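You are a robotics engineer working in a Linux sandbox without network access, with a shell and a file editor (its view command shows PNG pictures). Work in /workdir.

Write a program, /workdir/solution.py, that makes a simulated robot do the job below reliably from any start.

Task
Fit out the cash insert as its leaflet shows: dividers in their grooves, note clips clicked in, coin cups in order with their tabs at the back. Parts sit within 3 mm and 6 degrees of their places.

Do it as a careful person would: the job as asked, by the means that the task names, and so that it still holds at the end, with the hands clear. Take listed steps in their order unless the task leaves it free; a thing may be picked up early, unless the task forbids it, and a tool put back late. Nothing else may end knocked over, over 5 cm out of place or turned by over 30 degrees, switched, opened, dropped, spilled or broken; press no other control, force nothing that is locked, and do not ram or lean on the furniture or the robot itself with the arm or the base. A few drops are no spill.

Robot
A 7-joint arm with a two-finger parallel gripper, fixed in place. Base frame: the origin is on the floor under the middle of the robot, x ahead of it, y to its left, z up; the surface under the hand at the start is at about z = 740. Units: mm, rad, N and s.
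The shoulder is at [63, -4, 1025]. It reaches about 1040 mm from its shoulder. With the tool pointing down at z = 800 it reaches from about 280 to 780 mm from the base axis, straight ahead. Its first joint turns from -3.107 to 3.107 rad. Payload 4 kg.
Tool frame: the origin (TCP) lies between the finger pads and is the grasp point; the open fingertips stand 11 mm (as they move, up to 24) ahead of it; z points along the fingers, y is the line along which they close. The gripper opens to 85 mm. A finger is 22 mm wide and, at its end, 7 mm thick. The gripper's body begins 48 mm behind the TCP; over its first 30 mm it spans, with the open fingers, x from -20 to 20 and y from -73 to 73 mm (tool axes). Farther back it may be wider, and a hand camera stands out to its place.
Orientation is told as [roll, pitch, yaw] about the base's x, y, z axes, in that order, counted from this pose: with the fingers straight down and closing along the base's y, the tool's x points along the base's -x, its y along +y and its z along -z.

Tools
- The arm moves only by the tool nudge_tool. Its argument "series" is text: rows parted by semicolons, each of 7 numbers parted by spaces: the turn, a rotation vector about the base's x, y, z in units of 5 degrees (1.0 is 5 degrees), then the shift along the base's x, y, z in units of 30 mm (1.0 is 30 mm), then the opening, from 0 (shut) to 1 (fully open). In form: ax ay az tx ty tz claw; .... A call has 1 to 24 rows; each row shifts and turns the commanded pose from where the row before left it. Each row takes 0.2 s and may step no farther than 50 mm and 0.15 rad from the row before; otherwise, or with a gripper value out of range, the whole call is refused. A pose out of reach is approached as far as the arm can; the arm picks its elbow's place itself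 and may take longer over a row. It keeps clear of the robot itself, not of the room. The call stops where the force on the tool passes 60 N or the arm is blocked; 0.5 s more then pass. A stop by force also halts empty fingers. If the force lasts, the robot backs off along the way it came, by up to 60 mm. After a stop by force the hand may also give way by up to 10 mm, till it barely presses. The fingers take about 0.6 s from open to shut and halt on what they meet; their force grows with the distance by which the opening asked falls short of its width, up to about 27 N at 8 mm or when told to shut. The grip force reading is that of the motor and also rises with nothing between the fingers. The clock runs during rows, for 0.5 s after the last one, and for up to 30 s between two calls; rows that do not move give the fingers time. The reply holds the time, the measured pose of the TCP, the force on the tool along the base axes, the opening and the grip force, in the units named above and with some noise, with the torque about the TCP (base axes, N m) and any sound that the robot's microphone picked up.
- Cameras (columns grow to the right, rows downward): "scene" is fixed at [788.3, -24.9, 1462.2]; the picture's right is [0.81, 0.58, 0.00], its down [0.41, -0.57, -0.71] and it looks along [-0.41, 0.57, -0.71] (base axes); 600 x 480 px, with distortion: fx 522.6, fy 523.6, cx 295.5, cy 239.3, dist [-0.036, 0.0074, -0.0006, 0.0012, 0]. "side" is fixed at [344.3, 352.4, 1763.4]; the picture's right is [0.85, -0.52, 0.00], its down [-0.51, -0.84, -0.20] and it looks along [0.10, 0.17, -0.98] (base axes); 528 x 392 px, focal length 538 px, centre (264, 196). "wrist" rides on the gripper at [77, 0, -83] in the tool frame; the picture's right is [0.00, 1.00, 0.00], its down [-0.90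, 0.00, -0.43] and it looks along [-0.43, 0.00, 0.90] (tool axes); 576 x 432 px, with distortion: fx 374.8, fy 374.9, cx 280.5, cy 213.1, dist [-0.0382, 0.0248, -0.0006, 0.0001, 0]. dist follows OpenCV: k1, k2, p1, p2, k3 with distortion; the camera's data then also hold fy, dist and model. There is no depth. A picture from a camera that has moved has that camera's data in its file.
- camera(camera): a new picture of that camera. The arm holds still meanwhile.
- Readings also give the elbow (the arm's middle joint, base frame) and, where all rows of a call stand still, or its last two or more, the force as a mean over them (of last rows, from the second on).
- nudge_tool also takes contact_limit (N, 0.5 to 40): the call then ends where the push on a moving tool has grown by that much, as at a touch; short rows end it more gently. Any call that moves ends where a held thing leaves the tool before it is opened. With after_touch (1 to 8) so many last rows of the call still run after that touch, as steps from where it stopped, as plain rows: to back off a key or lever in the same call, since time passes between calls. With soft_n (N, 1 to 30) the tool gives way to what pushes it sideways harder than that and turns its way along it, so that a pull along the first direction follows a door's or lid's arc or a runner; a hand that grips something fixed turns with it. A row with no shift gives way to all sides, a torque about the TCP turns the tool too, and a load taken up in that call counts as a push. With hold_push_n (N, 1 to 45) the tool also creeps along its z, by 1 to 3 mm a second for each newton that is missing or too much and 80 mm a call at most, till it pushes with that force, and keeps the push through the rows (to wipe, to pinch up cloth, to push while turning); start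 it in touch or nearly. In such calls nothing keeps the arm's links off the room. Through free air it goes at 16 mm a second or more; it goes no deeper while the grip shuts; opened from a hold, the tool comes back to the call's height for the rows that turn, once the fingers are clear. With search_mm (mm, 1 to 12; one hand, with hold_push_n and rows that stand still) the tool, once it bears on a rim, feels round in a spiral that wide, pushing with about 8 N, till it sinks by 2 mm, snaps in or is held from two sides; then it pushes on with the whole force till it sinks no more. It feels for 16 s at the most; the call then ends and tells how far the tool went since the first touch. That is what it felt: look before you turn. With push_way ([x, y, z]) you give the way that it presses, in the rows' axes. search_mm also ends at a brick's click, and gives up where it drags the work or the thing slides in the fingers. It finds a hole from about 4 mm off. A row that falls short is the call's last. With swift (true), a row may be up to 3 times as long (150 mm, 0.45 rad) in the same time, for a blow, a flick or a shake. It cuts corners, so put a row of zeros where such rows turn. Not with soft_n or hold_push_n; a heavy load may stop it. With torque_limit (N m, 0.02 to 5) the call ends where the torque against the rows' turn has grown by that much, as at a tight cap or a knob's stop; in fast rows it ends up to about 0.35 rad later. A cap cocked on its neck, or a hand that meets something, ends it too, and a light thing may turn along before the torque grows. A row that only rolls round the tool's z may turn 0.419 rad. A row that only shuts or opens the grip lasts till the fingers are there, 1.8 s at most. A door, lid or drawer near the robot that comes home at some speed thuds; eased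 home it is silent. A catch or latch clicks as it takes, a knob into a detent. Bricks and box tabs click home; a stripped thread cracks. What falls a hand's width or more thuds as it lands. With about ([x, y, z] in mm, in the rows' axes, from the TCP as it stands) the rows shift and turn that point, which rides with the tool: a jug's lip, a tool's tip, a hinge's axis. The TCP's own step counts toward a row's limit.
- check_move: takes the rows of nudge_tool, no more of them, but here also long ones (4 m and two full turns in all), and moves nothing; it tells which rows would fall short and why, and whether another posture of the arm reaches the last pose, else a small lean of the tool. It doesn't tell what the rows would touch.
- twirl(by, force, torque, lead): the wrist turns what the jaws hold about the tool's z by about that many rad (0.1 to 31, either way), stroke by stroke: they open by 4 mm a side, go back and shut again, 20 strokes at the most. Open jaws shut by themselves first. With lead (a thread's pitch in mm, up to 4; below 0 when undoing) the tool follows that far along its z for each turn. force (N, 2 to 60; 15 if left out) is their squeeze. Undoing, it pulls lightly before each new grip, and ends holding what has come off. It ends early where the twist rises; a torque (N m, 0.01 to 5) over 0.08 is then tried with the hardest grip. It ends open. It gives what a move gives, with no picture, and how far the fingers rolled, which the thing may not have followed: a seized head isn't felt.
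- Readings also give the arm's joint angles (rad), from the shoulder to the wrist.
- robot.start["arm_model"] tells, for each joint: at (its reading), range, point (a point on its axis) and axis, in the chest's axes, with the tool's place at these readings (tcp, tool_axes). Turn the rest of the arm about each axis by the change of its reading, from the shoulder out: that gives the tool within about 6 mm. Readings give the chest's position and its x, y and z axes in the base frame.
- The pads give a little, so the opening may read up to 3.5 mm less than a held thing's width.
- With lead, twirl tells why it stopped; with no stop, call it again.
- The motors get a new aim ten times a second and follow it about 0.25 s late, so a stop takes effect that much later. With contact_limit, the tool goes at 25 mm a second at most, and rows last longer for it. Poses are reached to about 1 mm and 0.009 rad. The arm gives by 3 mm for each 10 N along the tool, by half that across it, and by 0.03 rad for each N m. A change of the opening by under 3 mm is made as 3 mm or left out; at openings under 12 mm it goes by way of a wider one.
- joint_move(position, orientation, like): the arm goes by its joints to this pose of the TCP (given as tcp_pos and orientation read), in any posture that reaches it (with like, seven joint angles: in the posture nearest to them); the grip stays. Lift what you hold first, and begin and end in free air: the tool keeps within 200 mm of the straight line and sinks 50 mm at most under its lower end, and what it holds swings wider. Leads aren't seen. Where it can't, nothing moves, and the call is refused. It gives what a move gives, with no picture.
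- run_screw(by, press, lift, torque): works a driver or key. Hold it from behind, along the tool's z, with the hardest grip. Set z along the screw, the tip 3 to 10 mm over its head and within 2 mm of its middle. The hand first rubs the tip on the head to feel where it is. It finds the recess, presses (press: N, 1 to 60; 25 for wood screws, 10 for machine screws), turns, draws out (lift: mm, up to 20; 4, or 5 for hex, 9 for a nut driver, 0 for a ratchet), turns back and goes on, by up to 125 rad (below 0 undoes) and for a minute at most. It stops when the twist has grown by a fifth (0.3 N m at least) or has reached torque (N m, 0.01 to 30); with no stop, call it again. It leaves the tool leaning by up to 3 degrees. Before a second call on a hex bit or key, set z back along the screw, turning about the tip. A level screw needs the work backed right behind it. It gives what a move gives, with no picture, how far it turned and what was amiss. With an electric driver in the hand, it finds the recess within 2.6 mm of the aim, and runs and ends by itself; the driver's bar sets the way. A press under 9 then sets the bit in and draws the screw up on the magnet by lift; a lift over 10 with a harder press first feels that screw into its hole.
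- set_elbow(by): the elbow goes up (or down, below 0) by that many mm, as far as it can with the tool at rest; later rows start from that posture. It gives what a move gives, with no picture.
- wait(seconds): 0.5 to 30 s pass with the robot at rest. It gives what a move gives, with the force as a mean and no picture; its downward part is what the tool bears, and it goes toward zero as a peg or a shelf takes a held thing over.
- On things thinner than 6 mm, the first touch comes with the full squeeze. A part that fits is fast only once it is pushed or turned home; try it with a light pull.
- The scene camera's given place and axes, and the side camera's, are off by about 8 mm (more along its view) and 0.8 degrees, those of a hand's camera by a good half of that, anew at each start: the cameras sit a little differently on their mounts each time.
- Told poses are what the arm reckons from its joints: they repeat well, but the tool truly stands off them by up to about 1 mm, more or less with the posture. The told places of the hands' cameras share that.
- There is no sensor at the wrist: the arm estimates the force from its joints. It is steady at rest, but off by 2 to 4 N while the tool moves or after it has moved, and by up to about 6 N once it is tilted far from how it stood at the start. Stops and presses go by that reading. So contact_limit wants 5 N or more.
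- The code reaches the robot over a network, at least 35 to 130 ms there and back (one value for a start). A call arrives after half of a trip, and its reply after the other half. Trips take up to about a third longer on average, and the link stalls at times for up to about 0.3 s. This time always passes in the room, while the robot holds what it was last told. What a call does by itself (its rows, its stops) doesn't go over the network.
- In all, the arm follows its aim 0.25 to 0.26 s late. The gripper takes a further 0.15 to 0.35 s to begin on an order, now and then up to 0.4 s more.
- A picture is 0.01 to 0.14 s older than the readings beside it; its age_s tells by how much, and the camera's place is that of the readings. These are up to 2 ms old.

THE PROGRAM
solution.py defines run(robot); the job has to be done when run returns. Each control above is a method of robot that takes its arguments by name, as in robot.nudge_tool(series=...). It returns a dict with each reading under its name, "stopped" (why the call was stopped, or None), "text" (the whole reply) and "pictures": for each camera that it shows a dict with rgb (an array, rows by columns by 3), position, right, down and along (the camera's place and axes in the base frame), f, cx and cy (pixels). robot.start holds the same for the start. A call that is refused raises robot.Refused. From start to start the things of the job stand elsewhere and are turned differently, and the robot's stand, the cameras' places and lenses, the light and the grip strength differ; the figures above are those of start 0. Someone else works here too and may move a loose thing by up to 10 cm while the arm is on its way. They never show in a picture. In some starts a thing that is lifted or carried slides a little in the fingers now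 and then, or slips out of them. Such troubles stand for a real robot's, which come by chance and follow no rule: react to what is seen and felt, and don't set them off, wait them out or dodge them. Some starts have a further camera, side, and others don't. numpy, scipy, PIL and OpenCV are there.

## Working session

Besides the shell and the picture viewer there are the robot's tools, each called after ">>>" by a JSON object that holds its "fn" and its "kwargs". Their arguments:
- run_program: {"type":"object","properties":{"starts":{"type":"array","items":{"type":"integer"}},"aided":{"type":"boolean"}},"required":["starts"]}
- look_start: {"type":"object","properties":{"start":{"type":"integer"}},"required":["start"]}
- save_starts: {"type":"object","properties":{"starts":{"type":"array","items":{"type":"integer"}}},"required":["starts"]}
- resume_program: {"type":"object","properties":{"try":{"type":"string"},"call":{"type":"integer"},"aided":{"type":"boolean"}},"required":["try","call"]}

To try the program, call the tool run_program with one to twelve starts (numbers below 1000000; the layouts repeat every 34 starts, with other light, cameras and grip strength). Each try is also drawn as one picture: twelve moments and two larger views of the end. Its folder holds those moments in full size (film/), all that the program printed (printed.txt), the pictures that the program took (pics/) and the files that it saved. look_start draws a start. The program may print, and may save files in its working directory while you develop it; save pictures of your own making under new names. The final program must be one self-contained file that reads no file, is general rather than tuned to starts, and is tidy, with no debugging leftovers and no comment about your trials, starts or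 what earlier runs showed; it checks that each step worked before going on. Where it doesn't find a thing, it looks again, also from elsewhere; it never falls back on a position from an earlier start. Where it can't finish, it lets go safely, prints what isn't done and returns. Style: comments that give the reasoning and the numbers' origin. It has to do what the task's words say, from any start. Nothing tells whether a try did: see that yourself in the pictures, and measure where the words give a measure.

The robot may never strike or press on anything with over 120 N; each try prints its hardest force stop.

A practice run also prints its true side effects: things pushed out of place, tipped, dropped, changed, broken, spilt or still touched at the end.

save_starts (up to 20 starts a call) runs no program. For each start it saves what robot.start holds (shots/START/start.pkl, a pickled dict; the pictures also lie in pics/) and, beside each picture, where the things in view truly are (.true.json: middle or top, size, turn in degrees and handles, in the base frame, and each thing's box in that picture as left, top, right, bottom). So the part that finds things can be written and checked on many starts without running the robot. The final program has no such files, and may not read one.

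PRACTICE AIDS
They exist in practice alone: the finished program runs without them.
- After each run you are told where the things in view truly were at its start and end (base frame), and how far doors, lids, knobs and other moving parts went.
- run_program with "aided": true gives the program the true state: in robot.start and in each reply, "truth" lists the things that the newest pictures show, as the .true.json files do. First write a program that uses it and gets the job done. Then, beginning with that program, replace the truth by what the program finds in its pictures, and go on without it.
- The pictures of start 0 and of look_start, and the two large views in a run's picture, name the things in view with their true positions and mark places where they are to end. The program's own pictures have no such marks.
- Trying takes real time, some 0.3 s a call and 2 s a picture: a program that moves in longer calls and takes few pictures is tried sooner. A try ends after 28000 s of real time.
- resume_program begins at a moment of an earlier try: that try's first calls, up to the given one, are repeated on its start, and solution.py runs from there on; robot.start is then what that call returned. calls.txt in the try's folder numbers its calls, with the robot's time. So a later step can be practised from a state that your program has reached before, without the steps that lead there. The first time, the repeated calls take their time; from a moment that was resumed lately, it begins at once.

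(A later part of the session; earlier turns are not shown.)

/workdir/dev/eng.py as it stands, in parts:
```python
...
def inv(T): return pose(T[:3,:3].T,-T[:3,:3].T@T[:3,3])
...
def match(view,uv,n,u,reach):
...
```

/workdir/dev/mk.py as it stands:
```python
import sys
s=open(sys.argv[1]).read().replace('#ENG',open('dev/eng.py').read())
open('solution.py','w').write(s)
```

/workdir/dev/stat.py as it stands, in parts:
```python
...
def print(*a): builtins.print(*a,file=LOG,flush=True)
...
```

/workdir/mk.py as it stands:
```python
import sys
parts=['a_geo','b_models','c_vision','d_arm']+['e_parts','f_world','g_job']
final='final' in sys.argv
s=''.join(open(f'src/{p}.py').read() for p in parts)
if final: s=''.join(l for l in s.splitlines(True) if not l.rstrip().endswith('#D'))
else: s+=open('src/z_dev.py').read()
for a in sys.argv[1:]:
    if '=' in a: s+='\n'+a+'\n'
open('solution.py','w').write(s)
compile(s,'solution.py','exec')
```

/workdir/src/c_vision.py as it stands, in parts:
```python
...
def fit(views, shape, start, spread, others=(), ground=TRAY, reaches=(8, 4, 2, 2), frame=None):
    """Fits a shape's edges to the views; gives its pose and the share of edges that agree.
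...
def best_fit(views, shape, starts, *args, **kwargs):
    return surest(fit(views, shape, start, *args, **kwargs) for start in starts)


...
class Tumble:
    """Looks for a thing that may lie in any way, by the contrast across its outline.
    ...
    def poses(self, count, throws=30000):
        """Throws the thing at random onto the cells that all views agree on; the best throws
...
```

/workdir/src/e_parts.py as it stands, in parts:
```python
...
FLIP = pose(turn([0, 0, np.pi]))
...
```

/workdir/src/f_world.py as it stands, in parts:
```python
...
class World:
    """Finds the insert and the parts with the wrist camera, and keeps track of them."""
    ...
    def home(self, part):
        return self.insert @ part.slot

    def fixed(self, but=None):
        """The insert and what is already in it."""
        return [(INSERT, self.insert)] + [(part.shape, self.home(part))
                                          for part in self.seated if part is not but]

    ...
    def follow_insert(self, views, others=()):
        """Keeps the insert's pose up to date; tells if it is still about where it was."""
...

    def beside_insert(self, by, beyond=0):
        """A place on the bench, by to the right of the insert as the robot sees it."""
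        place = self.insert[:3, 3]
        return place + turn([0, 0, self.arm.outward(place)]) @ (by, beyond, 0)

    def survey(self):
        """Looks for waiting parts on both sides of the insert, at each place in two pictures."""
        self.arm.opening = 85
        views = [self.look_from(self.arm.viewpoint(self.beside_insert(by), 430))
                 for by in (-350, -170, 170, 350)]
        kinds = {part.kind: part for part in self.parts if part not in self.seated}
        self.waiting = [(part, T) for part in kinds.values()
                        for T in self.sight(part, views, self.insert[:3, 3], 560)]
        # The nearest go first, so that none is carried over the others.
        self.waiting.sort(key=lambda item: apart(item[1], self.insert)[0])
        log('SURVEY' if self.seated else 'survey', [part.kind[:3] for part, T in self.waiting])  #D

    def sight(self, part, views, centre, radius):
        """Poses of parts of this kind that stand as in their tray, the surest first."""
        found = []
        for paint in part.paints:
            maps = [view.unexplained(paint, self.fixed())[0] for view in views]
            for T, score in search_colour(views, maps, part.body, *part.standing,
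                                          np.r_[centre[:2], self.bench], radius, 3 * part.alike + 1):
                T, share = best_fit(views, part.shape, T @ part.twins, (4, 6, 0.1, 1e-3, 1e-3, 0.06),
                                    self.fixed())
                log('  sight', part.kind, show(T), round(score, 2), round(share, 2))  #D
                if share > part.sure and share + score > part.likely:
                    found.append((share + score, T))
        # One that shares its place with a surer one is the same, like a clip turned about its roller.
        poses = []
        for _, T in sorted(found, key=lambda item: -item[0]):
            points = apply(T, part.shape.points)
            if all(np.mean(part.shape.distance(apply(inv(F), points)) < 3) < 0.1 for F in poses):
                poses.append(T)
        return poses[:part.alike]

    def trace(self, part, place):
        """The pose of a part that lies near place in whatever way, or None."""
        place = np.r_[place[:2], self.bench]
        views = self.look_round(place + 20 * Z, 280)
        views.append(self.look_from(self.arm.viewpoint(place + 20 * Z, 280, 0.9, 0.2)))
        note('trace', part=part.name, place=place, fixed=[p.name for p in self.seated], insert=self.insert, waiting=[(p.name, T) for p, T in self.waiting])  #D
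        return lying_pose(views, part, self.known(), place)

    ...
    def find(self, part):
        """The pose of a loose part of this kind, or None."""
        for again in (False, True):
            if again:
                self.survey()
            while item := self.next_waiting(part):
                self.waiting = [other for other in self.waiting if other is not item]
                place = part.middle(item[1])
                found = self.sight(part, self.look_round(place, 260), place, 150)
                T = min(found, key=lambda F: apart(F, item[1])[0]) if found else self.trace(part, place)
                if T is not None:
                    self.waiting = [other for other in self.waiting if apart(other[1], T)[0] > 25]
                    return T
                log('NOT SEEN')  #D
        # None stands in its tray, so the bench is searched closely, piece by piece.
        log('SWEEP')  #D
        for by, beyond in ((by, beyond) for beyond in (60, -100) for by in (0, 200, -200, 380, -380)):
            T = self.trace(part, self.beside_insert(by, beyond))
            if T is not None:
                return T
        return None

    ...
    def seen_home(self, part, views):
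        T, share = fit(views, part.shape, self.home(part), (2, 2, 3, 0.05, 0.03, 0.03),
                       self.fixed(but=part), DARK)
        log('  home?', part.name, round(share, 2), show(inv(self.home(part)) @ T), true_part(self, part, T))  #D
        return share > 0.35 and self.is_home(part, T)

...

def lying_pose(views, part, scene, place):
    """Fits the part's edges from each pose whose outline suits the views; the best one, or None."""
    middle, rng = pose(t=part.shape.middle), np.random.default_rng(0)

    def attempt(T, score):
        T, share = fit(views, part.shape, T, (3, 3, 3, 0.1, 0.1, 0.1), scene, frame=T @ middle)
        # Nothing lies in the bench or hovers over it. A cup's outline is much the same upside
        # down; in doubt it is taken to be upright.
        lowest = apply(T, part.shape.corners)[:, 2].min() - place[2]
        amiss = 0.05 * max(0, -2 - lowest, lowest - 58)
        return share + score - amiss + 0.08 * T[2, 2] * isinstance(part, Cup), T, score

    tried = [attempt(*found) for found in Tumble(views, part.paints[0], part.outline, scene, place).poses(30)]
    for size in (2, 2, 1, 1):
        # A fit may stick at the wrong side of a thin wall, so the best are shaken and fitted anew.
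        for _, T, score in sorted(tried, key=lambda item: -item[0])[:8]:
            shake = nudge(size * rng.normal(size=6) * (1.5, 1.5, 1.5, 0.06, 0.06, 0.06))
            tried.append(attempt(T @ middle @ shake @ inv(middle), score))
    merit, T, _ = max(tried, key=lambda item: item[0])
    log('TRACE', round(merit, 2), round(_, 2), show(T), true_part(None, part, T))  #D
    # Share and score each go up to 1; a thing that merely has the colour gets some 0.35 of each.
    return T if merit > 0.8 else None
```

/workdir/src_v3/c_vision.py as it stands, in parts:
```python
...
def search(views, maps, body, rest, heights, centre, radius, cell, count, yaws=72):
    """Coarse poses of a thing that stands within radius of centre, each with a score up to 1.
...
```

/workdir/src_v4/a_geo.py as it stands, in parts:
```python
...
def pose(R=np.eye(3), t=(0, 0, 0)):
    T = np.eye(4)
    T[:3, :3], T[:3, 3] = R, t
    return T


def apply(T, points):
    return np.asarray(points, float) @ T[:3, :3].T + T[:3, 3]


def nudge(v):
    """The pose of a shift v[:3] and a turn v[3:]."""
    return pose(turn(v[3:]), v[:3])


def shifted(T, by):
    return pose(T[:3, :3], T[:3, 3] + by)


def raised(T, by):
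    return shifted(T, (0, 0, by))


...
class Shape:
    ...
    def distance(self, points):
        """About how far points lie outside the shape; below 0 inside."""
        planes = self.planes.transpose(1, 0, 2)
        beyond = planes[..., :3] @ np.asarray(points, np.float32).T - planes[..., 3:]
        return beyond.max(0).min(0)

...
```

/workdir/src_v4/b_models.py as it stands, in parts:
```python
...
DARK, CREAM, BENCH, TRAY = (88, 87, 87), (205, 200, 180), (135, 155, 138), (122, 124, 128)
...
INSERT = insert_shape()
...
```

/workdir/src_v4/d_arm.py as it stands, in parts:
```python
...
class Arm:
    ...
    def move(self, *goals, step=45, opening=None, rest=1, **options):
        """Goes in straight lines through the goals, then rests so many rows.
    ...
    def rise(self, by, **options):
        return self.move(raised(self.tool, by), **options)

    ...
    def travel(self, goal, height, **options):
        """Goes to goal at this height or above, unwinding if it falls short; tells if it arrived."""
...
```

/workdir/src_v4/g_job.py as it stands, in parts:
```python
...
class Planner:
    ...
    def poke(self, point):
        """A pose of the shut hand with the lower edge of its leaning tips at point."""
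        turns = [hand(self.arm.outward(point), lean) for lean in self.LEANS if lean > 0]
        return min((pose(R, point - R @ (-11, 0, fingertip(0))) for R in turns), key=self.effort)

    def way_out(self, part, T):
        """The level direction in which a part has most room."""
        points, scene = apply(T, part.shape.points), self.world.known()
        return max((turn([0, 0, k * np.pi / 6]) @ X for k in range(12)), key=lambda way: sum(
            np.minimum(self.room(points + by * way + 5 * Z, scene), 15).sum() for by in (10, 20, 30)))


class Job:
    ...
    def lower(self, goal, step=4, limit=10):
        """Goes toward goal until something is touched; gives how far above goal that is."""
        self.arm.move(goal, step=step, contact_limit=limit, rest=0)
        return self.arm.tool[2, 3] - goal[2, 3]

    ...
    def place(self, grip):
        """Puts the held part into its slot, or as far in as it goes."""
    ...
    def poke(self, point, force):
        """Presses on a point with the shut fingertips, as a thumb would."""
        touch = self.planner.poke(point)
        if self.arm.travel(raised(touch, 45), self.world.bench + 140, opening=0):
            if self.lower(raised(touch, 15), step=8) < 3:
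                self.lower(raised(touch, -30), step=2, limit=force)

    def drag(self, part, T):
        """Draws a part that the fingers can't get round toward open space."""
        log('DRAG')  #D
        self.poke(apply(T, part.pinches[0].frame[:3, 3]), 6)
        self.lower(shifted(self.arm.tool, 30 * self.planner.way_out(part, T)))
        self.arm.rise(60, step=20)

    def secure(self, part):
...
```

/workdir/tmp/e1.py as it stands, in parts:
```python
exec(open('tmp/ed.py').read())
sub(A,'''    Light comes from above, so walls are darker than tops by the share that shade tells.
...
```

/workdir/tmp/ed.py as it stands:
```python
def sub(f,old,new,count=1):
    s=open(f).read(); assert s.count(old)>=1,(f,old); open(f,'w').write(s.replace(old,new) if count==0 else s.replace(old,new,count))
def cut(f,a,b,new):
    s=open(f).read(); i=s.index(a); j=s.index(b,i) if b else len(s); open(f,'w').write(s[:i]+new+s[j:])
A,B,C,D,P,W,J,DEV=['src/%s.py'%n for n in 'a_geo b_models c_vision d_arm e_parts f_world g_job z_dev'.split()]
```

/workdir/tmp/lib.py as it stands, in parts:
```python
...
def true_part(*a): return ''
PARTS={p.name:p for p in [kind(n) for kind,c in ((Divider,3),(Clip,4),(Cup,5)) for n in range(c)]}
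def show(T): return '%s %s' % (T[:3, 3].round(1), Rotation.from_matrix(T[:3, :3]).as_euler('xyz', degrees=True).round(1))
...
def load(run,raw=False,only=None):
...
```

```bash
cd /workdir && cat > tmp/r34.py <<'E'
exec(open('tmp/lib.py').read())
import re
res=[]
for d in sorted(glob.glob('runs/02[01]_start*'))[int(sys.argv[1])::2]:
    L=open(d+'/log.txt').read().splitlines()
    pics=[];todo=[];seen=[]
    for l in L:
        if m:=re.match(r' +#(\d+) pic',l): pics.append(int(m[1]))
        if m:=re.match(r' +home\? (.*?) (\d\.\d+) ',l):
            if m[1] not in seen: seen.append(m[1])
            if 'cup' in m[1]: todo.append((m[1],pics[-2:],list(seen),float(m[2])))
    V=rec=None; V,sv,rec=load(d[5:],only={p for t in todo for p in t[1]}); rec=None
    w=World(None,[]); w.insert=sv['insert']
    def log(*a): pass
    for name,pp,seen,old in todo:
        part=PARTS[name]; w.seated=[PARTS[s] for s in seen]; views=[V[p] for p in pp]
        w.follow_insert(views)
        s=[fit(views,part.shape,w.home(part)@F,(2,2,3,0.05,0.03,0.03),w.fixed(but=part),DARK)[1] for F in (np.eye(4),FLIP)]
        res.append((round(s[0]-s[1],2),round(s[0],2),old,name[:3],d[5:]))
res.sort(); print(*res[:8],sep='\n'); print(np.percentile([r[:2] for r in res],[0,5,50,100],axis=0))
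E
ulimit -v 3000000; (timeout 400 python3 tmp/r34.py 0 > tmp/o0.txt 2>&1 & timeout 400 python3 tmp/r34.py 1 > tmp/o1.txt 2>&1; wait); cat tmp/o0.txt tmp/o1.txt | cut -c1-260
```

```text
(0.09, 0.77, 0.77, 'red', '021_start129')
(0.1, 0.83, 0.83, 'whi', '021_start133')
(0.11, 0.6, 0.6, 'blu', '020_start119')
(0.11, 0.84, 0.84, 'red', '020_start123')
(0.12, 0.57, 0.57, 'gre', '020_start117')
(0.12, 0.57, 0.57, 'gre', '021_start125')
(0.12, 0.59, 0.6, 'gre', '021_start129')
(0.12, 0.67, 0.67, 'gre', '021_start131')
[[0.09 0.56]
 [0.12 0.6 ]
 [0.18 0.75]
 [0.26 0.87]]
(-0.04, 0.21, 0.21, 'whi', '020_start118')
(-0.04, 0.21, 0.21, 'whi', '020_start118')
(0.06, 0.74, 0.74, 'gre', '020_start118')
(0.06, 0.75, 0.75, 'gre', '020_start124')
(0.07, 0.65, 0.66, 'whi', '021_start126')
(0.1, 0.53, 0.53, 'gre', '020_start124')
(0.11, 0.64, 0.64, 'red', '020_start116')
(0.11, 0.77, 0.77, 'whi', '020_start122')
[[-0.04  0.21]
 [ 0.11  0.59]
 [ 0.17  0.74]
 [ 0.26  0.87]]
```

```bash
cd /workdir && python3 - <<'E'
exec(open('tmp/ed.py').read())
# standing search
cut(W,"        # One that shares its place","    def trace",'''        # None stands in the insert, whose front wall looks like a divider's edge. One that shares
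        # its place with a surer one is the same, like a clip turned about its roller.
        taken = [(INSERT, self.insert)]
        for _, T in sorted(found, key=lambda item: -item[0]):
            points = apply(T, part.shape.points)
            if all(np.mean(shape.distance(apply(inv(F), points)) < 3) < 0.1 for shape, F in taken):
                taken.append((part.shape, T))
        loose = part.alike - sum(other.kind == part.kind for other in self.seated)
        return [T for _, T in taken[1:1 + loose]]

''')
sub(W,'''    def survey(self):
        """Looks''','''    def survey(self, beyond=0):
        """Looks''')
sub(W,"self.beside_insert(by), 430))","self.beside_insert(by, beyond), 430))")
sub(W,"def beside_insert(self, by, beyond=0):","def beside_insert(self, by, beyond):")
sub(W,'''"""A place on the bench, by to the right of the insert as the robot sees it."""''','''"""A place on the bench, to the right of the insert and beyond it as the robot sees it."""''')
sub(W,'''        for again in (False, True):
            if again:
                self.survey()
''','''        for beyond in (0, 60, -60):
            if beyond:
                self.survey(beyond)
''')
cut(W,"        T, share = fit(views, part.shape, self.home(part), (2,","        log('  home?'",'''        # A cup looks much the same with its tab at the front, so it is fitted both ways round.
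        starts = self.home(part) @ part.twins if isinstance(part, Cup) else [self.home(part)]
        T, share = best_fit(views, part.shape, starts, (2, 2, 3, 0.05, 0.03, 0.03),
                            self.fixed(but=part), DARK)
''')
cut(W,"def lying_pose",None,'''def lying_pose(views, part, scene, place):
    """Fits the part's edges from each pose whose outline suits the views; the best one, or None."""
    middle, rng = pose(t=part.shape.middle), np.random.default_rng(0)

    def attempt(T, score):
        T, share = fit(views, part.shape, T, (3, 3, 3, 0.1, 0.1, 0.1), scene, frame=T @ middle)
        # Nothing lies in the bench or hovers over it. A cup's outline is much the same upside
        # down; in doubt it is taken to be upright.
        lowest = apply(T, part.shape.corners)[:, 2].min() - place[2]
        amiss = 0.05 * max(0, -2 - lowest, lowest - 58)
        return share + score - amiss + 0.08 * T[2, 2] * isinstance(part, Cup), T, score, share

    outlines = Tumble(views, part.paints[0], part.outline, scene, place).poses(30)
    tried = [attempt(T, score) for T, score in outlines]
    for size in (2, 2, 1, 1):
        # A fit may stick at the wrong side of a thin wall, so the best are shaken and fitted anew.
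        for _, T, score, _ in sorted(tried, key=lambda item: -item[0])[:8]:
            shake = nudge(size * rng.normal(size=6) * (1.5, 1.5, 1.5, 0.06, 0.06, 0.06))
            tried.append(attempt(T @ middle @ shake @ inv(middle), score))
    merit, T, score, share = max(tried, key=lambda item: item[0])
    log('TRACE', round(merit, 2), round(score, 2), show(T), true_part(None, part, T))  #D
    # Share and score each go up to 1; a thing that merely has the colour gets some 0.35 of each.
    # Free to turn any way, a shape meets more edges by chance than a standing one.
    return T if merit > 0.8 and score > 0.15 and share > part.sure + 0.13 else None
''')
sub(J,'''        self.poke(apply(T, part.pinches[0].frame[:3, 3]), 6)
        self.lower(shifted(self.arm.tool, 30 * self.planner.way_out(part, T)))
        self.arm.rise(60, step=20)
''','''        if self.poke(apply(T, part.pinches[0].frame[:3, 3]), 6):
            goal = shifted(self.arm.tool, 30 * self.planner.way_out(part, T))
            self.arm.move(goal, step=4, hold_push_n=8, push_way=[0, 0, -1])
        self.arm.rise(60, step=20)
''')
sub(J,'''        """Presses on a point with the shut fingertips, as a thumb would."""
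        touch = self.planner.poke(point)
        if self.arm.travel(raised(touch, 45), self.world.bench + 140, opening=0):
            if self.lower(raised(touch, 15), step=8) < 3:
                self.lower(raised(touch, -30), step=2, limit=force)
''','''        """Presses on a point with the shut fingertips, as a thumb would; tells if they met it."""
        touch = self.planner.poke(point)
        return (self.arm.travel(raised(touch, 45), self.world.bench + 140, opening=0)
                and self.lower(raised(touch, 15), step=8) < 3
                and self.lower(raised(touch, -30), step=2, limit=force) > 10)
''')
E
python3 mk.py && ulimit -v 3000000 && (timeout 500 python3 tmp/r29.py 0 > tmp/o0.txt 2>&1 & timeout 500 python3 tmp/r29.py 1 > tmp/o1.txt 2>&1; wait); cat tmp/o0.txt tmp/o1.txt | grep -B1 "<<<\|Error" | cut -c1-200
```

```text
runs/020_start119
   c divider 2/3 [0.8 1.5] [[0.59, 0.9], [0.5, 0.9], [0.4, 0.74], [0.34, 0.74], [0.53, 0.39], [0.53, 0.37], [0.31, 0.52]] 2.7s <<<<
--
runs/021_start125
   S green coin cup 1/1 [3.2] [[0.83, 0.34], [0.5, 0.2], [0.51, 0.18], [0.31, 0.09]] 2.5s <<<<
--
runs/021_start130
   c divider 0/3 [] [[0.7, 0.29], [0.65, 0.3], [0.57, 0.3], [0.4, 0.39], [0.37, 0.39], [0.42, 0.3], [0.41, 0.3]] 1.8s <<<<
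   c divider 0/3 [] [[0.62, 0.37], [0.6, 0.38], [0.5, 0.37], [0.39, 0.36], [0.33, 0.39], [0.4, 0.3], [0.38, 0.32]] 2.4s <<<<
   c divider 0/2 [] [[0.73, 0.36], [0.57, 0.38], [0.57, 0.37], [0.43, 0.37], [0.47, 0.31], [0.43, 0.33], [0.36, 0.34]] 3.2s <<<<
   c divider 0/2 [] [[0.65, 0.73], [0.43, 0.64], [0.29, 0.74], [0.39, 0.43], [0.16, 0.66], [0.14, 0.54], [0.11, 0.54]] 3.3s <<<<
   c divider 0/1 [] [[0.62, 0.27], [0.54, 0.29], [0.42, 0.4], [0.41, 0.28], [0.32, 0.34], [0.32, 0.34], [0.32, 0.32]] 3.2s <<<<
```

>>> {"fn": "run_program", "kwargs": {"starts": [137,138,139,140,141,142,143,144,145,146,147,148]}}

```text
start 137: the program ran to its end; ended at 488 s after 348 calls; force stops 0; side effects: none; picture: runs/022_start137/film.png
truly, at the start (base frame, mm): spare cash insert middle [305.0, 511.0, 760.0], turned -42.0 degrees; note divider middle [562.0, 449.0, 769.0], turned -47.0 degrees; note divider middle [595.0, 414.0, 769.0], turned -47.0 degrees; note divider middle [628.0, 379.0, 769.0], turned -47.0 degrees; coin cup middle [48.0, 679.0, 769.0], turned -40.0 degrees; coin cup middle [178.0, 836.0, 769.0], turned -40.0 degrees; coin cup middle [176.0, 708.0, 769.0], turned -40.0 degrees; coin cup middle [110.0, 628.0, 769.0], turned -40.0 degrees; coin cup middle [115.0, 759.0, 769.0], turned -40.0 degrees; note clip middle [448.0, 359.0, 770.0], turned -47.0 degrees; note clip middle [475.0, 330.0, 770.0], turned -47.0 degrees; note clip middle [502.0, 301.0, 770.0], turned -47.0 degrees; note clip middle [529.0, 271.0, 770.0], turned -47.0 degrees; narrow parts tray middle [145.0, 734.0, 746.0], turned -40.0 degrees
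truly, at the end (base frame, mm): spare cash insert middle [305.0, 511.0, 760.0], turned -42.0 degrees; note divider middle [276.0, 580.0, 771.0], turned -42.0 degrees; note divider middle [327.0, 535.0, 771.0], turned -42.0 degrees; note divider middle [376.0, 491.0, 771.0], turned -42.0 degrees; coin cup middle [171.0, 522.0, 771.0], turned -42.0 degrees; coin cup middle [212.0, 485.0, 771.0], turned -42.0 degrees; coin cup middle [251.0, 451.0, 771.0], turned -41.0 degrees; coin cup middle [291.0, 416.0, 771.0], turned -41.0 degrees; coin cup middle [331.0, 380.0, 771.0], turned -42.0 degrees; note clip middle [282.0, 635.0, 774.0], turned -42.0 degrees; note clip middle [332.0, 590.0, 774.0], turned -41.0 degrees; note clip middle [381.0, 547.0, 774.0], turned -42.0 degrees; note clip middle [431.0, 502.0, 774.0], turned -41.0 degrees; narrow parts tray middle [145.0, 734.0, 746.0], turned -40.0 degrees; cash insert leaflet middle [589.0, 746.0, 873.0], turned -40.0 degrees; narrow parts tray middle [537.0, 359.0, 759.0], turned -47.0 degrees
The insert is fitted out.

start 138: the program ran to its end; ended at 493 s after 362 calls; force stops 0; side effects: none; picture: runs/022_start138/film.png
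truly, at the start (base frame, mm): spare cash insert middle [402.0, 460.0, 760.0], turned -44.0 degrees; note divider middle [604.0, 363.0, 769.0], turned -41.0 degrees; note divider middle [640.0, 332.0, 769.0], turned -41.0 degrees; note divider middle [676.0, 300.0, 769.0], turned -41.0 degrees; coin cup middle [115.0, 586.0, 769.0], turned -45.0 degrees; coin cup middle [258.0, 732.0, 769.0], turned -45.0 degrees; coin cup middle [245.0, 604.0, 769.0], turned -45.0 degrees; coin cup middle [172.0, 530.0, 769.0], turned -45.0 degrees; coin cup middle [188.0, 661.0, 769.0], turned -45.0 degrees; note clip middle [498.0, 262.0, 770.0], turned -42.0 degrees; note clip middle [528.0, 236.0, 770.0], turned -41.0 degrees; note clip middle [558.0, 209.0, 770.0], turned -41.0 degrees; note clip middle [588.0, 183.0, 770.0], turned -41.0 degrees; narrow parts tray middle [217.0, 633.0, 746.0], turned -45.0 degrees
truly, at the end (base frame, mm): spare cash insert middle [402.0, 460.0, 760.0], turned -44.0 degrees; note divider middle [376.0, 529.0, 771.0], turned -44.0 degrees; note divider middle [424.0, 483.0, 771.0], turned -44.0 degrees; note divider middle [472.0, 437.0, 771.0], turned -44.0 degrees; coin cup middle [269.0, 473.0, 771.0], turned -44.0 degrees; coin cup middle [307.0, 437.0, 771.0], turned -43.0 degrees; coin cup middle [345.0, 402.0, 771.0], turned -45.0 degrees; coin cup middle [384.0, 365.0, 771.0], turned -44.0 degrees; coin cup middle [423.0, 327.0, 771.0], turned -44.0 degrees; note clip middle [383.0, 585.0, 774.0], turned -44.0 degrees; note clip middle [431.0, 539.0, 774.0], turned -44.0 degrees; note clip middle [479.0, 493.0, 774.0], turned -44.0 degrees; note clip middle [527.0, 447.0, 774.0], turned -44.0 degrees; cash insert leaflet middle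 [549.0, 746.0, 873.0], turned -33.0 degrees; narrow parts tray middle [217.0, 633.0, 746.0], turned -45.0 degrees; narrow parts tray middle [587.0, 271.0, 759.0], turned -41.0 degrees
The insert is fitted out.

start 139: the program ran to its end; ended at 468 s after 345 calls; force stops 0; side effects: none; picture: runs/022_start139/film.png
truly, at the start (base frame, mm): spare cash insert middle [390.0, 538.0, 760.0], turned -46.0 degrees; note divider middle [554.0, 402.0, 769.0], turned -37.0 degrees; note divider middle [593.0, 374.0, 769.0], turned -37.0 degrees; note divider middle [631.0, 345.0, 769.0], turned -37.0 degrees; coin cup middle [78.0, 677.0, 769.0], turned -45.0 degrees; coin cup middle [223.0, 821.0, 769.0], turned -45.0 degrees; coin cup middle [208.0, 693.0, 769.0], turned -45.0 degrees; coin cup middle [135.0, 620.0, 769.0], turned -45.0 degrees; coin cup middle [152.0, 750.0, 769.0], turned -45.0 degrees; note clip middle [457.0, 293.0, 770.0], turned -37.0 degrees; note clip middle [489.0, 269.0, 770.0], turned -37.0 degrees; note clip middle [521.0, 245.0, 770.0], turned -37.0 degrees; note clip middle [553.0, 221.0, 770.0], turned -37.0 degrees; narrow parts tray middle [545.0, 310.0, 759.0], turned -37.0 degrees
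truly, at the end (base frame, mm): spare cash insert middle [390.0, 538.0, 760.0], turned -46.0 degrees; note divider middle [366.0, 608.0, 771.0], turned -45.0 degrees; note divider middle [412.0, 560.0, 771.0], turned -45.0 degrees; note divider middle [458.0, 513.0, 771.0], turned -46.0 degrees; coin cup middle [256.0, 557.0, 771.0], turned -45.0 degrees; coin cup middle [294.0, 520.0, 771.0], turned -46.0 degrees; coin cup middle [332.0, 482.0, 771.0], turned -45.0 degrees; coin cup middle [369.0, 443.0, 771.0], turned -45.0 degrees; coin cup middle [406.0, 405.0, 771.0], turned -45.0 degrees; note clip middle [375.0, 663.0, 774.0], turned -45.0 degrees; note clip middle [421.0, 616.0, 774.0], turned -45.0 degrees; note clip middle [468.0, 568.0, 774.0], turned -45.0 degrees; note clip middle [515.0, 521.0, 774.0], turned -45.0 degrees; cash insert leaflet middle [574.0, 726.0, 873.0], turned -44.0 degrees; narrow parts tray middle [180.0, 722.0, 746.0], turned -45.0 degrees; narrow parts tray middle [544.0, 310.0, 759.0], turned -37.0 degrees
truly, parts that move: minus key slides from 0 (shut) to 3 (open) mm: -0 at the start, -0 to -0 on the way, -0 at the end
The insert is fitted out.

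start 140: the program ran to its end; ended at 477 s after 354 calls; force stops 0; side effects: none; picture: runs/022_start140/film.png
truly, at the start (base frame, mm): spare cash insert middle [415.0, 404.0, 760.0], turned -46.0 degrees; note divider middle [629.0, 333.0, 769.0], turned -39.0 degrees; note divider middle [667.0, 303.0, 769.0], turned -39.0 degrees; note divider middle [704.0, 273.0, 769.0], turned -39.0 degrees; coin cup middle [134.0, 562.0, 769.0], turned -49.0 degrees; coin cup middle [287.0, 696.0, 769.0], turned -49.0 degrees; coin cup middle [265.0, 570.0, 769.0], turned -49.0 degrees; coin cup middle [186.0, 502.0, 769.0], turned -49.0 degrees; coin cup middle [212.0, 631.0, 769.0], turned -49.0 degrees; note clip middle [529.0, 227.0, 770.0], turned -39.0 degrees; note clip middle [560.0, 202.0, 770.0], turned -39.0 degrees; note clip middle [591.0, 177.0, 770.0], turned -39.0 degrees; note clip middle [622.0, 152.0, 770.0], turned -39.0 degrees; narrow parts tray middle [617.0, 240.0, 759.0], turned -39.0 degrees; minus key middle [663.0, -326.0, 927.0], slid to -0.0 (shut 0.0, open 3.0); void key middle [651.0, -338.0, 927.0], slid to -0.0 (shut 0.0, open 3.0)
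truly, at the end (base frame, mm): spare cash insert middle [415.0, 404.0, 760.0], turned -46.0 degrees; note divider middle [391.0, 473.0, 771.0], turned -46.0 degrees; note divider middle [437.0, 426.0, 771.0], turned -46.0 degrees; note divider middle [484.0, 378.0, 771.0], turned -46.0 degrees; coin cup middle [282.0, 425.0, 771.0], turned -46.0 degrees; coin cup middle [319.0, 386.0, 771.0], turned -46.0 degrees; coin cup middle [357.0, 348.0, 771.0], turned -46.0 degrees; coin cup middle [393.0, 309.0, 771.0], turned -47.0 degrees; coin cup middle [430.0, 271.0, 771.0], turned -46.0 degrees; note clip middle [401.0, 529.0, 774.0], turned -46.0 degrees; note clip middle [448.0, 481.0, 774.0], turned -46.0 degrees; note clip middle [493.0, 433.0, 774.0], turned -46.0 degrees; note clip middle [539.0, 385.0, 774.0], turned -46.0 degrees; narrow parts tray middle [238.0, 600.0, 746.0], turned -49.0 degrees; cash insert leaflet middle [688.0, 635.0, 873.0], turned -46.0 degrees; narrow parts tray middle [616.0, 240.0, 759.0], turned -39.0 degrees
truly, parts that move: minus key slides from 0 (shut) to 3 (open) mm: -0 at the start, -0 to -0 on the way, -0 at the end; void key slides from 0 (shut) to 3 (open) mm: -0 at the start, -0 to -0 on the way, -0 at the end
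The insert is fitted out.

start 141: the program ran to its end; ended at 473 s after 345 calls; force stops 0; side effects: none; picture: runs/022_start141/film.png
truly, at the start (base frame, mm): spare cash insert middle [372.0, 517.0, 760.0], turned -49.0 degrees; note divider middle [623.0, 427.0, 769.0], turned -49.0 degrees; note divider middle [654.0, 391.0, 769.0], turned -49.0 degrees; note divider middle [686.0, 354.0, 769.0], turned -49.0 degrees; coin cup middle [74.0, 672.0, 769.0], turned -43.0 degrees; coin cup middle [214.0, 820.0, 769.0], turned -43.0 degrees; coin cup middle [203.0, 693.0, 769.0], turned -43.0 degrees; coin cup middle [132.0, 617.0, 769.0], turned -43.0 degrees; coin cup middle [145.0, 748.0, 769.0], turned -43.0 degrees; note clip middle [505.0, 341.0, 770.0], turned -49.0 degrees; note clip middle [531.0, 311.0, 770.0], turned -49.0 degrees; note clip middle [557.0, 281.0, 770.0], turned -49.0 degrees; note clip middle [583.0, 250.0, 770.0], turned -49.0 degrees
truly, at the end (base frame, mm): spare cash insert middle [372.0, 517.0, 760.0], turned -49.0 degrees; note divider middle [352.0, 588.0, 771.0], turned -49.0 degrees; note divider middle [395.0, 537.0, 771.0], turned -49.0 degrees; note divider middle [439.0, 487.0, 771.0], turned -49.0 degrees; coin cup middle [241.0, 544.0, 771.0], turned -49.0 degrees; coin cup middle [275.0, 504.0, 771.0], turned -49.0 degrees; coin cup middle [309.0, 464.0, 771.0], turned -50.0 degrees; coin cup middle [344.0, 424.0, 771.0], turned -50.0 degrees; coin cup middle [379.0, 383.0, 771.0], turned -49.0 degrees; note clip middle [365.0, 642.0, 774.0], turned -49.0 degrees; note clip middle [408.0, 592.0, 774.0], turned -49.0 degrees; note clip middle [452.0, 542.0, 774.0], turned -49.0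 degrees; note clip middle [495.0, 491.0, 774.0], turned -50.0 degrees; narrow parts tray middle [174.0, 720.0, 746.0], turned -43.0 degrees; cash insert leaflet middle [631.0, 779.0, 873.0], turned -45.0 degrees; narrow parts tray middle [594.0, 339.0, 759.0], turned -49.0 degrees
The insert is fitted out.

start 142: the program ran to its end; ended at 468 s after 345 calls; force stops 0; side effects: none; picture: runs/022_start142/film.png
truly, at the start (base frame, mm): spare cash insert middle [393.0, 473.0, 760.0], turned -43.0 degrees; note divider middle [585.0, 351.0, 769.0], turned -40.0 degrees; note divider middle [622.0, 320.0, 769.0], turned -40.0 degrees; note divider middle [659.0, 289.0, 769.0], turned -40.0 degrees; coin cup middle [89.0, 600.0, 769.0], turned -49.0 degrees; coin cup middle [243.0, 734.0, 769.0], turned -49.0 degrees; coin cup middle [220.0, 608.0, 769.0], turned -49.0 degrees; coin cup middle [141.0, 540.0, 769.0], turned -49.0 degrees; coin cup middle [167.0, 668.0, 769.0], turned -49.0 degrees; note clip middle [483.0, 247.0, 770.0], turned -40.0 degrees; note clip middle [513.0, 221.0, 770.0], turned -40.0 degrees; note clip middle [544.0, 195.0, 770.0], turned -40.0 degrees; note clip middle [575.0, 170.0, 770.0], turned -40.0 degrees; narrow parts tray middle [571.0, 258.0, 759.0], turned -40.0 degrees; narrow parts tray middle [194.0, 638.0, 746.0], turned -49.0 degrees
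truly, at the end (base frame, mm): spare cash insert middle [393.0, 472.0, 760.0], turned -43.0 degrees; note divider middle [366.0, 540.0, 771.0], turned -43.0 degrees; note divider middle [414.0, 495.0, 771.0], turned -43.0 degrees; note divider middle [463.0, 450.0, 771.0], turned -43.0 degrees; coin cup middle [259.0, 486.0, 771.0], turned -43.0 degrees; coin cup middle [298.0, 449.0, 771.0], turned -44.0 degrees; coin cup middle [338.0, 412.0, 771.0], turned -43.0 degrees; coin cup middle [376.0, 376.0, 771.0], turned -43.0 degrees; coin cup middle [415.0, 341.0, 771.0], turned -43.0 degrees; note clip middle [372.0, 597.0, 774.0], turned -43.0 degrees; note clip middle [421.0, 552.0, 774.0], turned -43.0 degrees; note clip middle [470.0, 506.0, 774.0], turned -43.0 degrees; note clip middle [518.0, 461.0, 774.0], turned -44.0 degrees; narrow parts tray middle [194.0, 638.0, 746.0], turned -49.0 degrees; cash insert leaflet middle [664.0, 681.0, 873.0], turned -49.0 degrees; narrow parts tray middle [571.0, 259.0, 759.0], turned -40.0 degrees
truly, parts that move: drawer lock key turns from 0 (shut) to 90 (open) degrees: 0 at the start, 0 to 0 on the way, 0 at the end; minus key slides from 0 (shut) to 3 (open) mm: -0 at the start, -0 to -0 on the way, -0 at the end
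The insert is fitted out.

start 143: the program ran to its end; ended at 477 s after 353 calls; force stops 0; side effects: none; picture: runs/022_start143/film.png
truly, at the start (base frame, mm): spare cash insert middle [272.0, 491.0, 760.0], turned -50.0 degrees; note divider middle [488.0, 377.0, 769.0], turned -40.0 degrees; note divider middle [524.0, 346.0, 769.0], turned -40.0 degrees; note divider middle [561.0, 315.0, 769.0], turned -40.0 degrees; coin cup middle [-19.0, 622.0, 769.0], turned -45.0 degrees; coin cup middle [126.0, 765.0, 769.0], turned -45.0 degrees; coin cup middle [111.0, 638.0, 769.0], turned -45.0 degrees; coin cup middle [37.0, 565.0, 769.0], turned -45.0 degrees; coin cup middle [55.0, 695.0, 769.0], turned -45.0 degrees; note clip middle [385.0, 274.0, 770.0], turned -40.0 degrees; note clip middle [415.0, 248.0, 770.0], turned -40.0 degrees; note clip middle [446.0, 222.0, 770.0], turned -40.0 degrees; note clip middle [476.0, 196.0, 770.0], turned -40.0 degrees; minus key middle [522.0, -255.0, 927.0], slid to -0.0 (shut 0.0, open 3.0); void key middle [510.0, -267.0, 927.0], slid to -0.0 (shut 0.0, open 3.0); escape key middle [535.0, -268.0, 931.0], slid to -0.0 (shut 0.0, open 3.0)
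truly, at the end (base frame, mm): spare cash insert middle [272.0, 491.0, 760.0], turned -50.0 degrees; note divider middle [253.0, 563.0, 771.0], turned -50.0 degrees; note divider middle [295.0, 511.0, 771.0], turned -50.0 degrees; note divider middle [339.0, 460.0, 771.0], turned -50.0 degrees; coin cup middle [141.0, 519.0, 771.0], turned -51.0 degrees; coin cup middle [175.0, 479.0, 771.0], turned -51.0 degrees; coin cup middle [210.0, 437.0, 771.0], turned -50.0 degrees; coin cup middle [244.0, 398.0, 771.0], turned -50.0 degrees; coin cup middle [280.0, 357.0, 771.0], turned -50.0 degrees; note clip middle [266.0, 617.0, 774.0], turned -50.0 degrees; note clip middle [308.0, 567.0, 774.0], turned -50.0 degrees; note clip middle [352.0, 516.0, 774.0], turned -49.0 degrees; note clip middle [395.0, 465.0, 774.0], turned -50.0 degrees; narrow parts tray middle [83.0, 666.0, 746.0], turned -45.0 degrees; cash insert leaflet middle [543.0, 640.0, 873.0], turned -48.0 degrees
truly, parts that move: minus key slides from 0 (shut) to 3 (open) mm: -0 at the start, -0 to -0 on the way, -0 at the end; void key slides from 0 (shut) to 3 (open) mm: -0 at the start, -0 to -0 on the way, -0 at the end; escape key slides from 0 (shut) to 3 (open) mm: -0 at the start, -0 to -0 on the way, -0 at the end
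The insert is fitted out.

start 144: the program ran to its end; ended at 470 s after 345 calls; force stops 0; side effects: none; picture: runs/022_start144/film.png
truly, at the start (base frame, mm): spare cash insert middle [364.0, 375.0, 760.0], turned -43.0 degrees; note divider middle [602.0, 303.0, 769.0], turned -40.0 degrees; note divider middle [639.0, 272.0, 769.0], turned -40.0 degrees; note divider middle [675.0, 241.0, 769.0], turned -40.0 degrees; coin cup middle [89.0, 543.0, 769.0], turned -47.0 degrees; coin cup middle [237.0, 683.0, 769.0], turned -47.0 degrees; coin cup middle [219.0, 556.0, 769.0], turned -47.0 degrees; coin cup middle [143.0, 485.0, 769.0], turned -47.0 degrees; coin cup middle [164.0, 614.0, 769.0], turned -47.0 degrees; note clip middle [499.0, 199.0, 770.0], turned -40.0 degrees; note clip middle [530.0, 173.0, 770.0], turned -40.0 degrees; note clip middle [561.0, 148.0, 770.0], turned -40.0 degrees; note clip middle [591.0, 122.0, 770.0], turned -40.0 degrees; narrow parts tray middle [587.0, 211.0, 759.0], turned -40.0 degrees
truly, at the end (base frame, mm): spare cash insert middle [364.0, 375.0, 760.0], turned -43.0 degrees; note divider middle [337.0, 443.0, 771.0], turned -43.0 degrees; note divider middle [385.0, 397.0, 771.0], turned -43.0 degrees; note divider middle [434.0, 352.0, 771.0], turned -43.0 degrees; coin cup middle [230.0, 389.0, 771.0], turned -44.0 degrees; coin cup middle [271.0, 352.0, 771.0], turned -43.0 degrees; coin cup middle [309.0, 315.0, 771.0], turned -44.0 degrees; coin cup middle [347.0, 279.0, 771.0], turned -44.0 degrees; coin cup middle [386.0, 243.0, 771.0], turned -44.0 degrees; note clip middle [344.0, 499.0, 774.0], turned -43.0 degrees; note clip middle [393.0, 454.0, 774.0],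 turned -43.0 degrees; note clip middle [441.0, 408.0, 774.0], turned -44.0 degrees; note clip middle [489.0, 362.0, 774.0], turned -44.0 degrees; narrow parts tray middle [192.0, 585.0, 746.0], turned -47.0 degrees; cash insert leaflet middle [570.0, 654.0, 873.0], turned -51.0 degrees; narrow parts tray middle [590.0, 208.0, 759.0], turned -40.0 degrees
truly, parts that move: minus key slides from 0 (shut) to 3 (open) mm: -0 at the start, -0 to -0 on the way, -0 at the end
The insert is fitted out.

start 145: the program ran to its end; ended at 480 s after 353 calls; force stops 0; side effects: none; picture: runs/022_start145/film.png
truly, at the start (base frame, mm): spare cash insert middle [381.0, 451.0, 760.0], turned -39.0 degrees; note divider middle [544.0, 315.0, 769.0], turned -41.0 degrees; note divider middle [580.0, 283.0, 769.0], turned -41.0 degrees; note divider middle [617.0, 252.0, 769.0], turned -41.0 degrees; coin cup middle [93.0, 598.0, 769.0], turned -45.0 degrees; coin cup middle [238.0, 743.0, 769.0], turned -45.0 degrees; coin cup middle [224.0, 615.0, 769.0], turned -45.0 degrees; coin cup middle [150.0, 542.0, 769.0], turned -45.0 degrees; coin cup middle [167.0, 672.0, 769.0], turned -45.0 degrees; note clip middle [440.0, 212.0, 770.0], turned -41.0 degrees; note clip middle [470.0, 186.0, 770.0], turned -41.0 degrees; note clip middle [501.0, 160.0, 770.0], turned -41.0 degrees; note clip middle [531.0, 134.0, 770.0], turned -41.0 degrees; narrow parts tray middle [195.0, 644.0, 746.0], turned -45.0 degrees
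truly, at the end (base frame, mm): spare cash insert middle [381.0, 451.0, 760.0], turned -39.0 degrees; note divider middle [349.0, 517.0, 771.0], turned -39.0 degrees; note divider middle [401.0, 475.0, 771.0], turned -39.0 degrees; note divider middle [453.0, 434.0, 771.0], turned -39.0 degrees; coin cup middle [246.0, 455.0, 771.0], turned -40.0 degrees; coin cup middle [288.0, 422.0, 771.0], turned -39.0 degrees; coin cup middle [330.0, 388.0, 771.0], turned -39.0 degrees; coin cup middle [370.0, 354.0, 771.0], turned -40.0 degrees; coin cup middle [412.0, 320.0, 771.0], turned -40.0 degrees; note clip middle [352.0, 574.0, 774.0], turned -39.0 degrees; note clip middle [404.0, 532.0, 774.0], turned -39.0 degrees; note clip middle [456.0, 490.0, 774.0], turned -39.0 degrees; note clip middle [507.0, 447.0, 774.0], turned -39.0 degrees; narrow parts tray middle [195.0, 644.0, 746.0], turned -45.0 degrees; cash insert leaflet middle [629.0, 612.0, 873.0], turned -47.0 degrees; narrow parts tray middle [529.0, 222.0, 759.0], turned -41.0 degrees
The insert is fitted out.

start 146: the program ran to its end; ended at 468 s after 345 calls; force stops 0; side effects: none; picture: runs/022_start146/film.png
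truly, at the start (base frame, mm): spare cash insert middle [376.0, 447.0, 760.0], turned -47.0 degrees; note divider middle [642.0, 376.0, 769.0], turned -48.0 degrees; note divider middle [674.0, 340.0, 769.0], turned -48.0 degrees; note divider middle [706.0, 304.0, 769.0], turned -48.0 degrees; coin cup middle [93.0, 613.0, 769.0], turned -42.0 degrees; coin cup middle [230.0, 764.0, 769.0], turned -42.0 degrees; coin cup middle [223.0, 636.0, 769.0], turned -42.0 degrees; coin cup middle [153.0, 559.0, 769.0], turned -42.0 degrees; coin cup middle [163.0, 690.0, 769.0], turned -42.0 degrees; note clip middle [526.0, 288.0, 770.0], turned -48.0 degrees; note clip middle [552.0, 258.0, 770.0], turned -48.0 degrees; note clip middle [579.0, 228.0, 770.0], turned -48.0 degrees; note clip middle [606.0, 198.0, 770.0], turned -48.0 degrees; narrow parts tray middle [193.0, 663.0, 746.0], turned -42.0 degrees
truly, at the end (base frame, mm): spare cash insert middle [375.0, 446.0, 760.0], turned -47.0 degrees; note divider middle [354.0, 516.0, 771.0], turned -47.0 degrees; note divider middle [399.0, 468.0, 771.0], turned -47.0 degrees; note divider middle [443.0, 418.0, 771.0], turned -47.0 degrees; coin cup middle [243.0, 470.0, 771.0], turned -48.0 degrees; coin cup middle [279.0, 429.0, 771.0], turned -48.0 degrees; coin cup middle [315.0, 391.0, 771.0], turned -48.0 degrees; coin cup middle [352.0, 352.0, 771.0], turned -48.0 degrees; coin cup middle [388.0, 313.0, 771.0], turned -48.0 degrees; note clip middle [365.0, 572.0, 774.0], turned -47.0 degrees; note clip middle [409.0, 523.0, 774.0], turned -48.0 degrees; note clip middle [455.0, 474.0, 774.0], turned -47.0 degrees; note clip middle [499.0, 425.0, 774.0], turned -47.0 degrees; narrow parts tray middle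 [193.0, 663.0, 746.0], turned -42.0 degrees; cash insert leaflet middle [662.0, 669.0, 873.0], turned -43.0 degrees; narrow parts tray middle [615.0, 286.0, 759.0], turned -48.0 degrees
The insert is fitted out.

start 147: the program ran to its end; ended at 466 s after 345 calls; force stops 0; side effects: none; picture: runs/022_start147/film.png
truly, at the start (base frame, mm): spare cash insert middle [314.0, 452.0, 760.0], turned -45.0 degrees; note divider middle [524.0, 353.0, 769.0], turned -46.0 degrees; note divider middle [557.0, 318.0, 769.0], turned -46.0 degrees; note divider middle [590.0, 283.0, 769.0], turned -46.0 degrees; coin cup middle [29.0, 623.0, 769.0], turned -55.0 degrees; coin cup middle [196.0, 740.0, 769.0], turned -55.0 degrees; coin cup middle [160.0, 617.0, 769.0], turned -55.0 degrees; coin cup middle [75.0, 558.0, 769.0], turned -55.0 degrees; coin cup middle [114.0, 683.0, 769.0], turned -55.0 degrees; note clip middle [410.0, 262.0, 770.0], turned -47.0 degrees; note clip middle [437.0, 232.0, 770.0], turned -46.0 degrees; note clip middle [465.0, 203.0, 770.0], turned -46.0 degrees; note clip middle [493.0, 174.0, 770.0], turned -46.0 degrees; narrow parts tray middle [499.0, 263.0, 759.0], turned -46.0 degrees
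truly, at the end (base frame, mm): spare cash insert middle [314.0, 451.0, 760.0], turned -45.0 degrees; note divider middle [289.0, 520.0, 771.0], turned -45.0 degrees; note divider middle [336.0, 473.0, 771.0], turned -45.0 degrees; note divider middle [384.0, 427.0, 771.0], turned -45.0 degrees; coin cup middle [182.0, 467.0, 771.0], turned -44.0 degrees; coin cup middle [219.0, 429.0, 771.0], turned -45.0 degrees; coin cup middle [257.0, 393.0, 771.0], turned -45.0 degrees; coin cup middle [295.0, 355.0, 771.0], turned -45.0 degrees; coin cup middle [334.0, 319.0, 771.0], turned -44.0 degrees; note clip middle [298.0, 576.0, 774.0], turned -44.0 degrees; note clip middle [345.0, 529.0, 774.0], turned -44.0 degrees; note clip middle [392.0, 483.0, 774.0], turned -45.0 degrees; note clip middle [439.0, 436.0, 774.0], turned -45.0 degrees; narrow parts tray middle [137.0, 650.0, 746.0], turned -55.0 degrees; cash insert leaflet middle [434.0, 759.0, 873.0], turned -45.0 degrees; narrow parts tray middle [501.0, 261.0, 759.0], turned -46.0 degrees
The insert is fitted out.

start 148: the program ran to its end; ended at 469 s after 345 calls; force stops 0; side effects: none; picture: runs/022_start148/film.png
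truly, at the start (base frame, mm): spare cash insert middle [278.0, 417.0, 760.0], turned -41.0 degrees; note divider middle [490.0, 304.0, 769.0], turned -46.0 degrees; note divider middle [523.0, 269.0, 769.0], turned -46.0 degrees; note divider middle [556.0, 234.0, 769.0], turned -46.0 degrees; coin cup middle [-23.0, 557.0, 769.0], turned -49.0 degrees; coin cup middle [132.0, 691.0, 769.0], turned -49.0 degrees; coin cup middle [108.0, 565.0, 769.0], turned -49.0 degrees; coin cup middle [30.0, 497.0, 769.0], turned -49.0 degrees; coin cup middle [56.0, 625.0, 769.0], turned -49.0 degrees; note clip middle [377.0, 213.0, 770.0], turned -47.0 degrees; note clip middle [404.0, 183.0, 770.0], turned -46.0 degrees; note clip middle [432.0, 154.0, 770.0], turned -46.0 degrees; note clip middle [459.0, 125.0, 770.0], turned -46.0 degrees; narrow parts tray middle [82.0, 595.0, 746.0], turned -49.0 degrees
truly, at the end (base frame, mm): spare cash insert middle [278.0, 417.0, 760.0], turned -41.0 degrees; note divider middle [247.0, 484.0, 771.0], turned -40.0 degrees; note divider middle [298.0, 441.0, 771.0], turned -41.0 degrees; note divider middle [349.0, 399.0, 771.0], turned -40.0 degrees; coin cup middle [144.0, 425.0, 771.0], turned -41.0 degrees; coin cup middle [184.0, 391.0, 771.0], turned -41.0 degrees; coin cup middle [224.0, 355.0, 771.0], turned -41.0 degrees; coin cup middle [264.0, 321.0, 771.0], turned -41.0 degrees; coin cup middle [305.0, 286.0, 771.0], turned -41.0 degrees; note clip middle [252.0, 541.0, 774.0], turned -41.0 degrees; note clip middle [302.0, 498.0, 774.0], turned -41.0 degrees; note clip middle [353.0, 454.0, 774.0], turned -40.0 degrees; note clip middle [404.0, 411.0, 774.0], turned -40.0 degrees; narrow parts tray middle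 [82.0, 595.0, 746.0], turned -49.0 degrees; cash insert leaflet middle [514.0, 619.0, 873.0], turned -43.0 degrees; narrow parts tray middle [465.0, 215.0, 759.0], turned -46.0 degrees
The insert is fitted out.
```

```bash
cd /workdir && cat > tmp/sum2.py <<'E'
import sys,re,glob
for d in sorted(glob.glob(f'runs/{sys.argv[1]}_start*'),key=lambda d:int(d.split('start')[1])):
    L=open(d+'/log.txt').read().splitlines(); cur=''; ev=[]; snaps=0; thuds=0; fmax=0
    for l in L:
        m=re.match(r' *(in hand|slide) (\S+)( \S+)?',l)
        if m and (abs(float(m[2]))>1.6 or m[1]!='slide' and abs(float(m[3]))>1.6): ev.append(f'{cur}: {m[1]} {m[2]} {m[3]}')
        if l.startswith('=='): cur=l[3:].split(' [')[0].replace('coin ','').replace('note ','')
        m=re.match(r' *([A-Z]{4,}.*|fell short|joint_move ref|Traceback)',l)
        if m: ev.append(f'{cur}: {m.group(1)[:50]}')
        snaps+='snap' in l; thuds+='thud' in l
        if m:=re.search(r' F \[(.*?)\]',l): fmax=max(fmax,sum(float(x)**2 for x in m[1].split(','))**.5)
    print(d.split('_')[1],'snaps',snaps,'thuds',thuds,'F',round(fmax),L[-1][:9],'|','; '.join(ev))
E
python3 tmp/sum2.py 022
```

```text
start137 snaps 4 thuds 0 F 12 cpu 67.75 | yellow cup: UNWIND [1.169, 0.115, -0.017, 1.592, -0.003, 1.136
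start138 snaps 4 thuds 0 F 8 cpu 75.16 | clip 2: in hand 0.5  2.0; yellow cup: DROPPED; yellow cup: AGAIN yellow coin cup; yellow cup: TRACE 1.23 0.46 [290.5 764.1 750.2] [  9.8   1.2 -; red cup: in hand 0.5  3.5; red cup: in hand 1.0  4.0; red cup: in hand 1.0  3.5
start139 snaps 4 thuds 0 F 10 cpu 66.56 | clip 2: in hand 2.0  6.5; clip 2: in hand 2.5  6.5
start140 snaps 4 thuds 0 F 10 cpu 76.17 | divider 1: slide 6.4 None; yellow cup: MISSED; yellow cup: AGAIN yellow coin cup; yellow cup: TRACE 1.19 0.45 [319.9 674.5 743.7] [  0.2   0.7 -
start141 snaps 4 thuds 0 F 9 cpu 67.61 | divider 3: slide 3.8 None; clip 2: in hand 1.5  3.5; clip 2: in hand 1.0  3.5; clip 3: in hand 1.5  4.0; clip 3: in hand 1.0  4.0; clip 4: in hand 1.0  4.5; yellow cup: in hand -1.0  2.0; blue cup: in hand 1.5  4.0; blue cup: in hand 0.5  4.5; blue cup: in hand 1.0  4.0
start142 snaps 4 thuds 0 F 8 cpu 68.12 | 
start143 snaps 4 thuds 0 F 11 cpu 74.99 | blue cup: MISSED; blue cup: AGAIN blue coin cup; blue cup: TRACE 1.1 0.4 [  0.5 622.6 744.5] [ -0.3  -0.9 -45
start144 snaps 4 thuds 0 F 10 cpu 68.24 | 
start145 snaps 4 thuds 0 F 9 cpu 72.92 | red cup: MISSED; red cup: AGAIN red coin cup; red cup: TRACE 1.23 0.49 [215.4 717.4 743.8] [  0.3   0.1 -
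start146 snaps 4 thuds 0 F 9 cpu 68.03 | 
start147 snaps 4 thuds 0 F 9 cpu 67.30 | 
start148 snaps 4 thuds 0 F 6 cpu 66.96 | divider 1: slide 5.8 None; white cup: in hand 0.5  4.0; white cup: in hand -0.0  4.0; white cup: in hand -0.0  4.0; green cup: in hand 0.5  4.0; green cup: in hand 0.5  3.5; green cup: in hand 1.5  2.5
```

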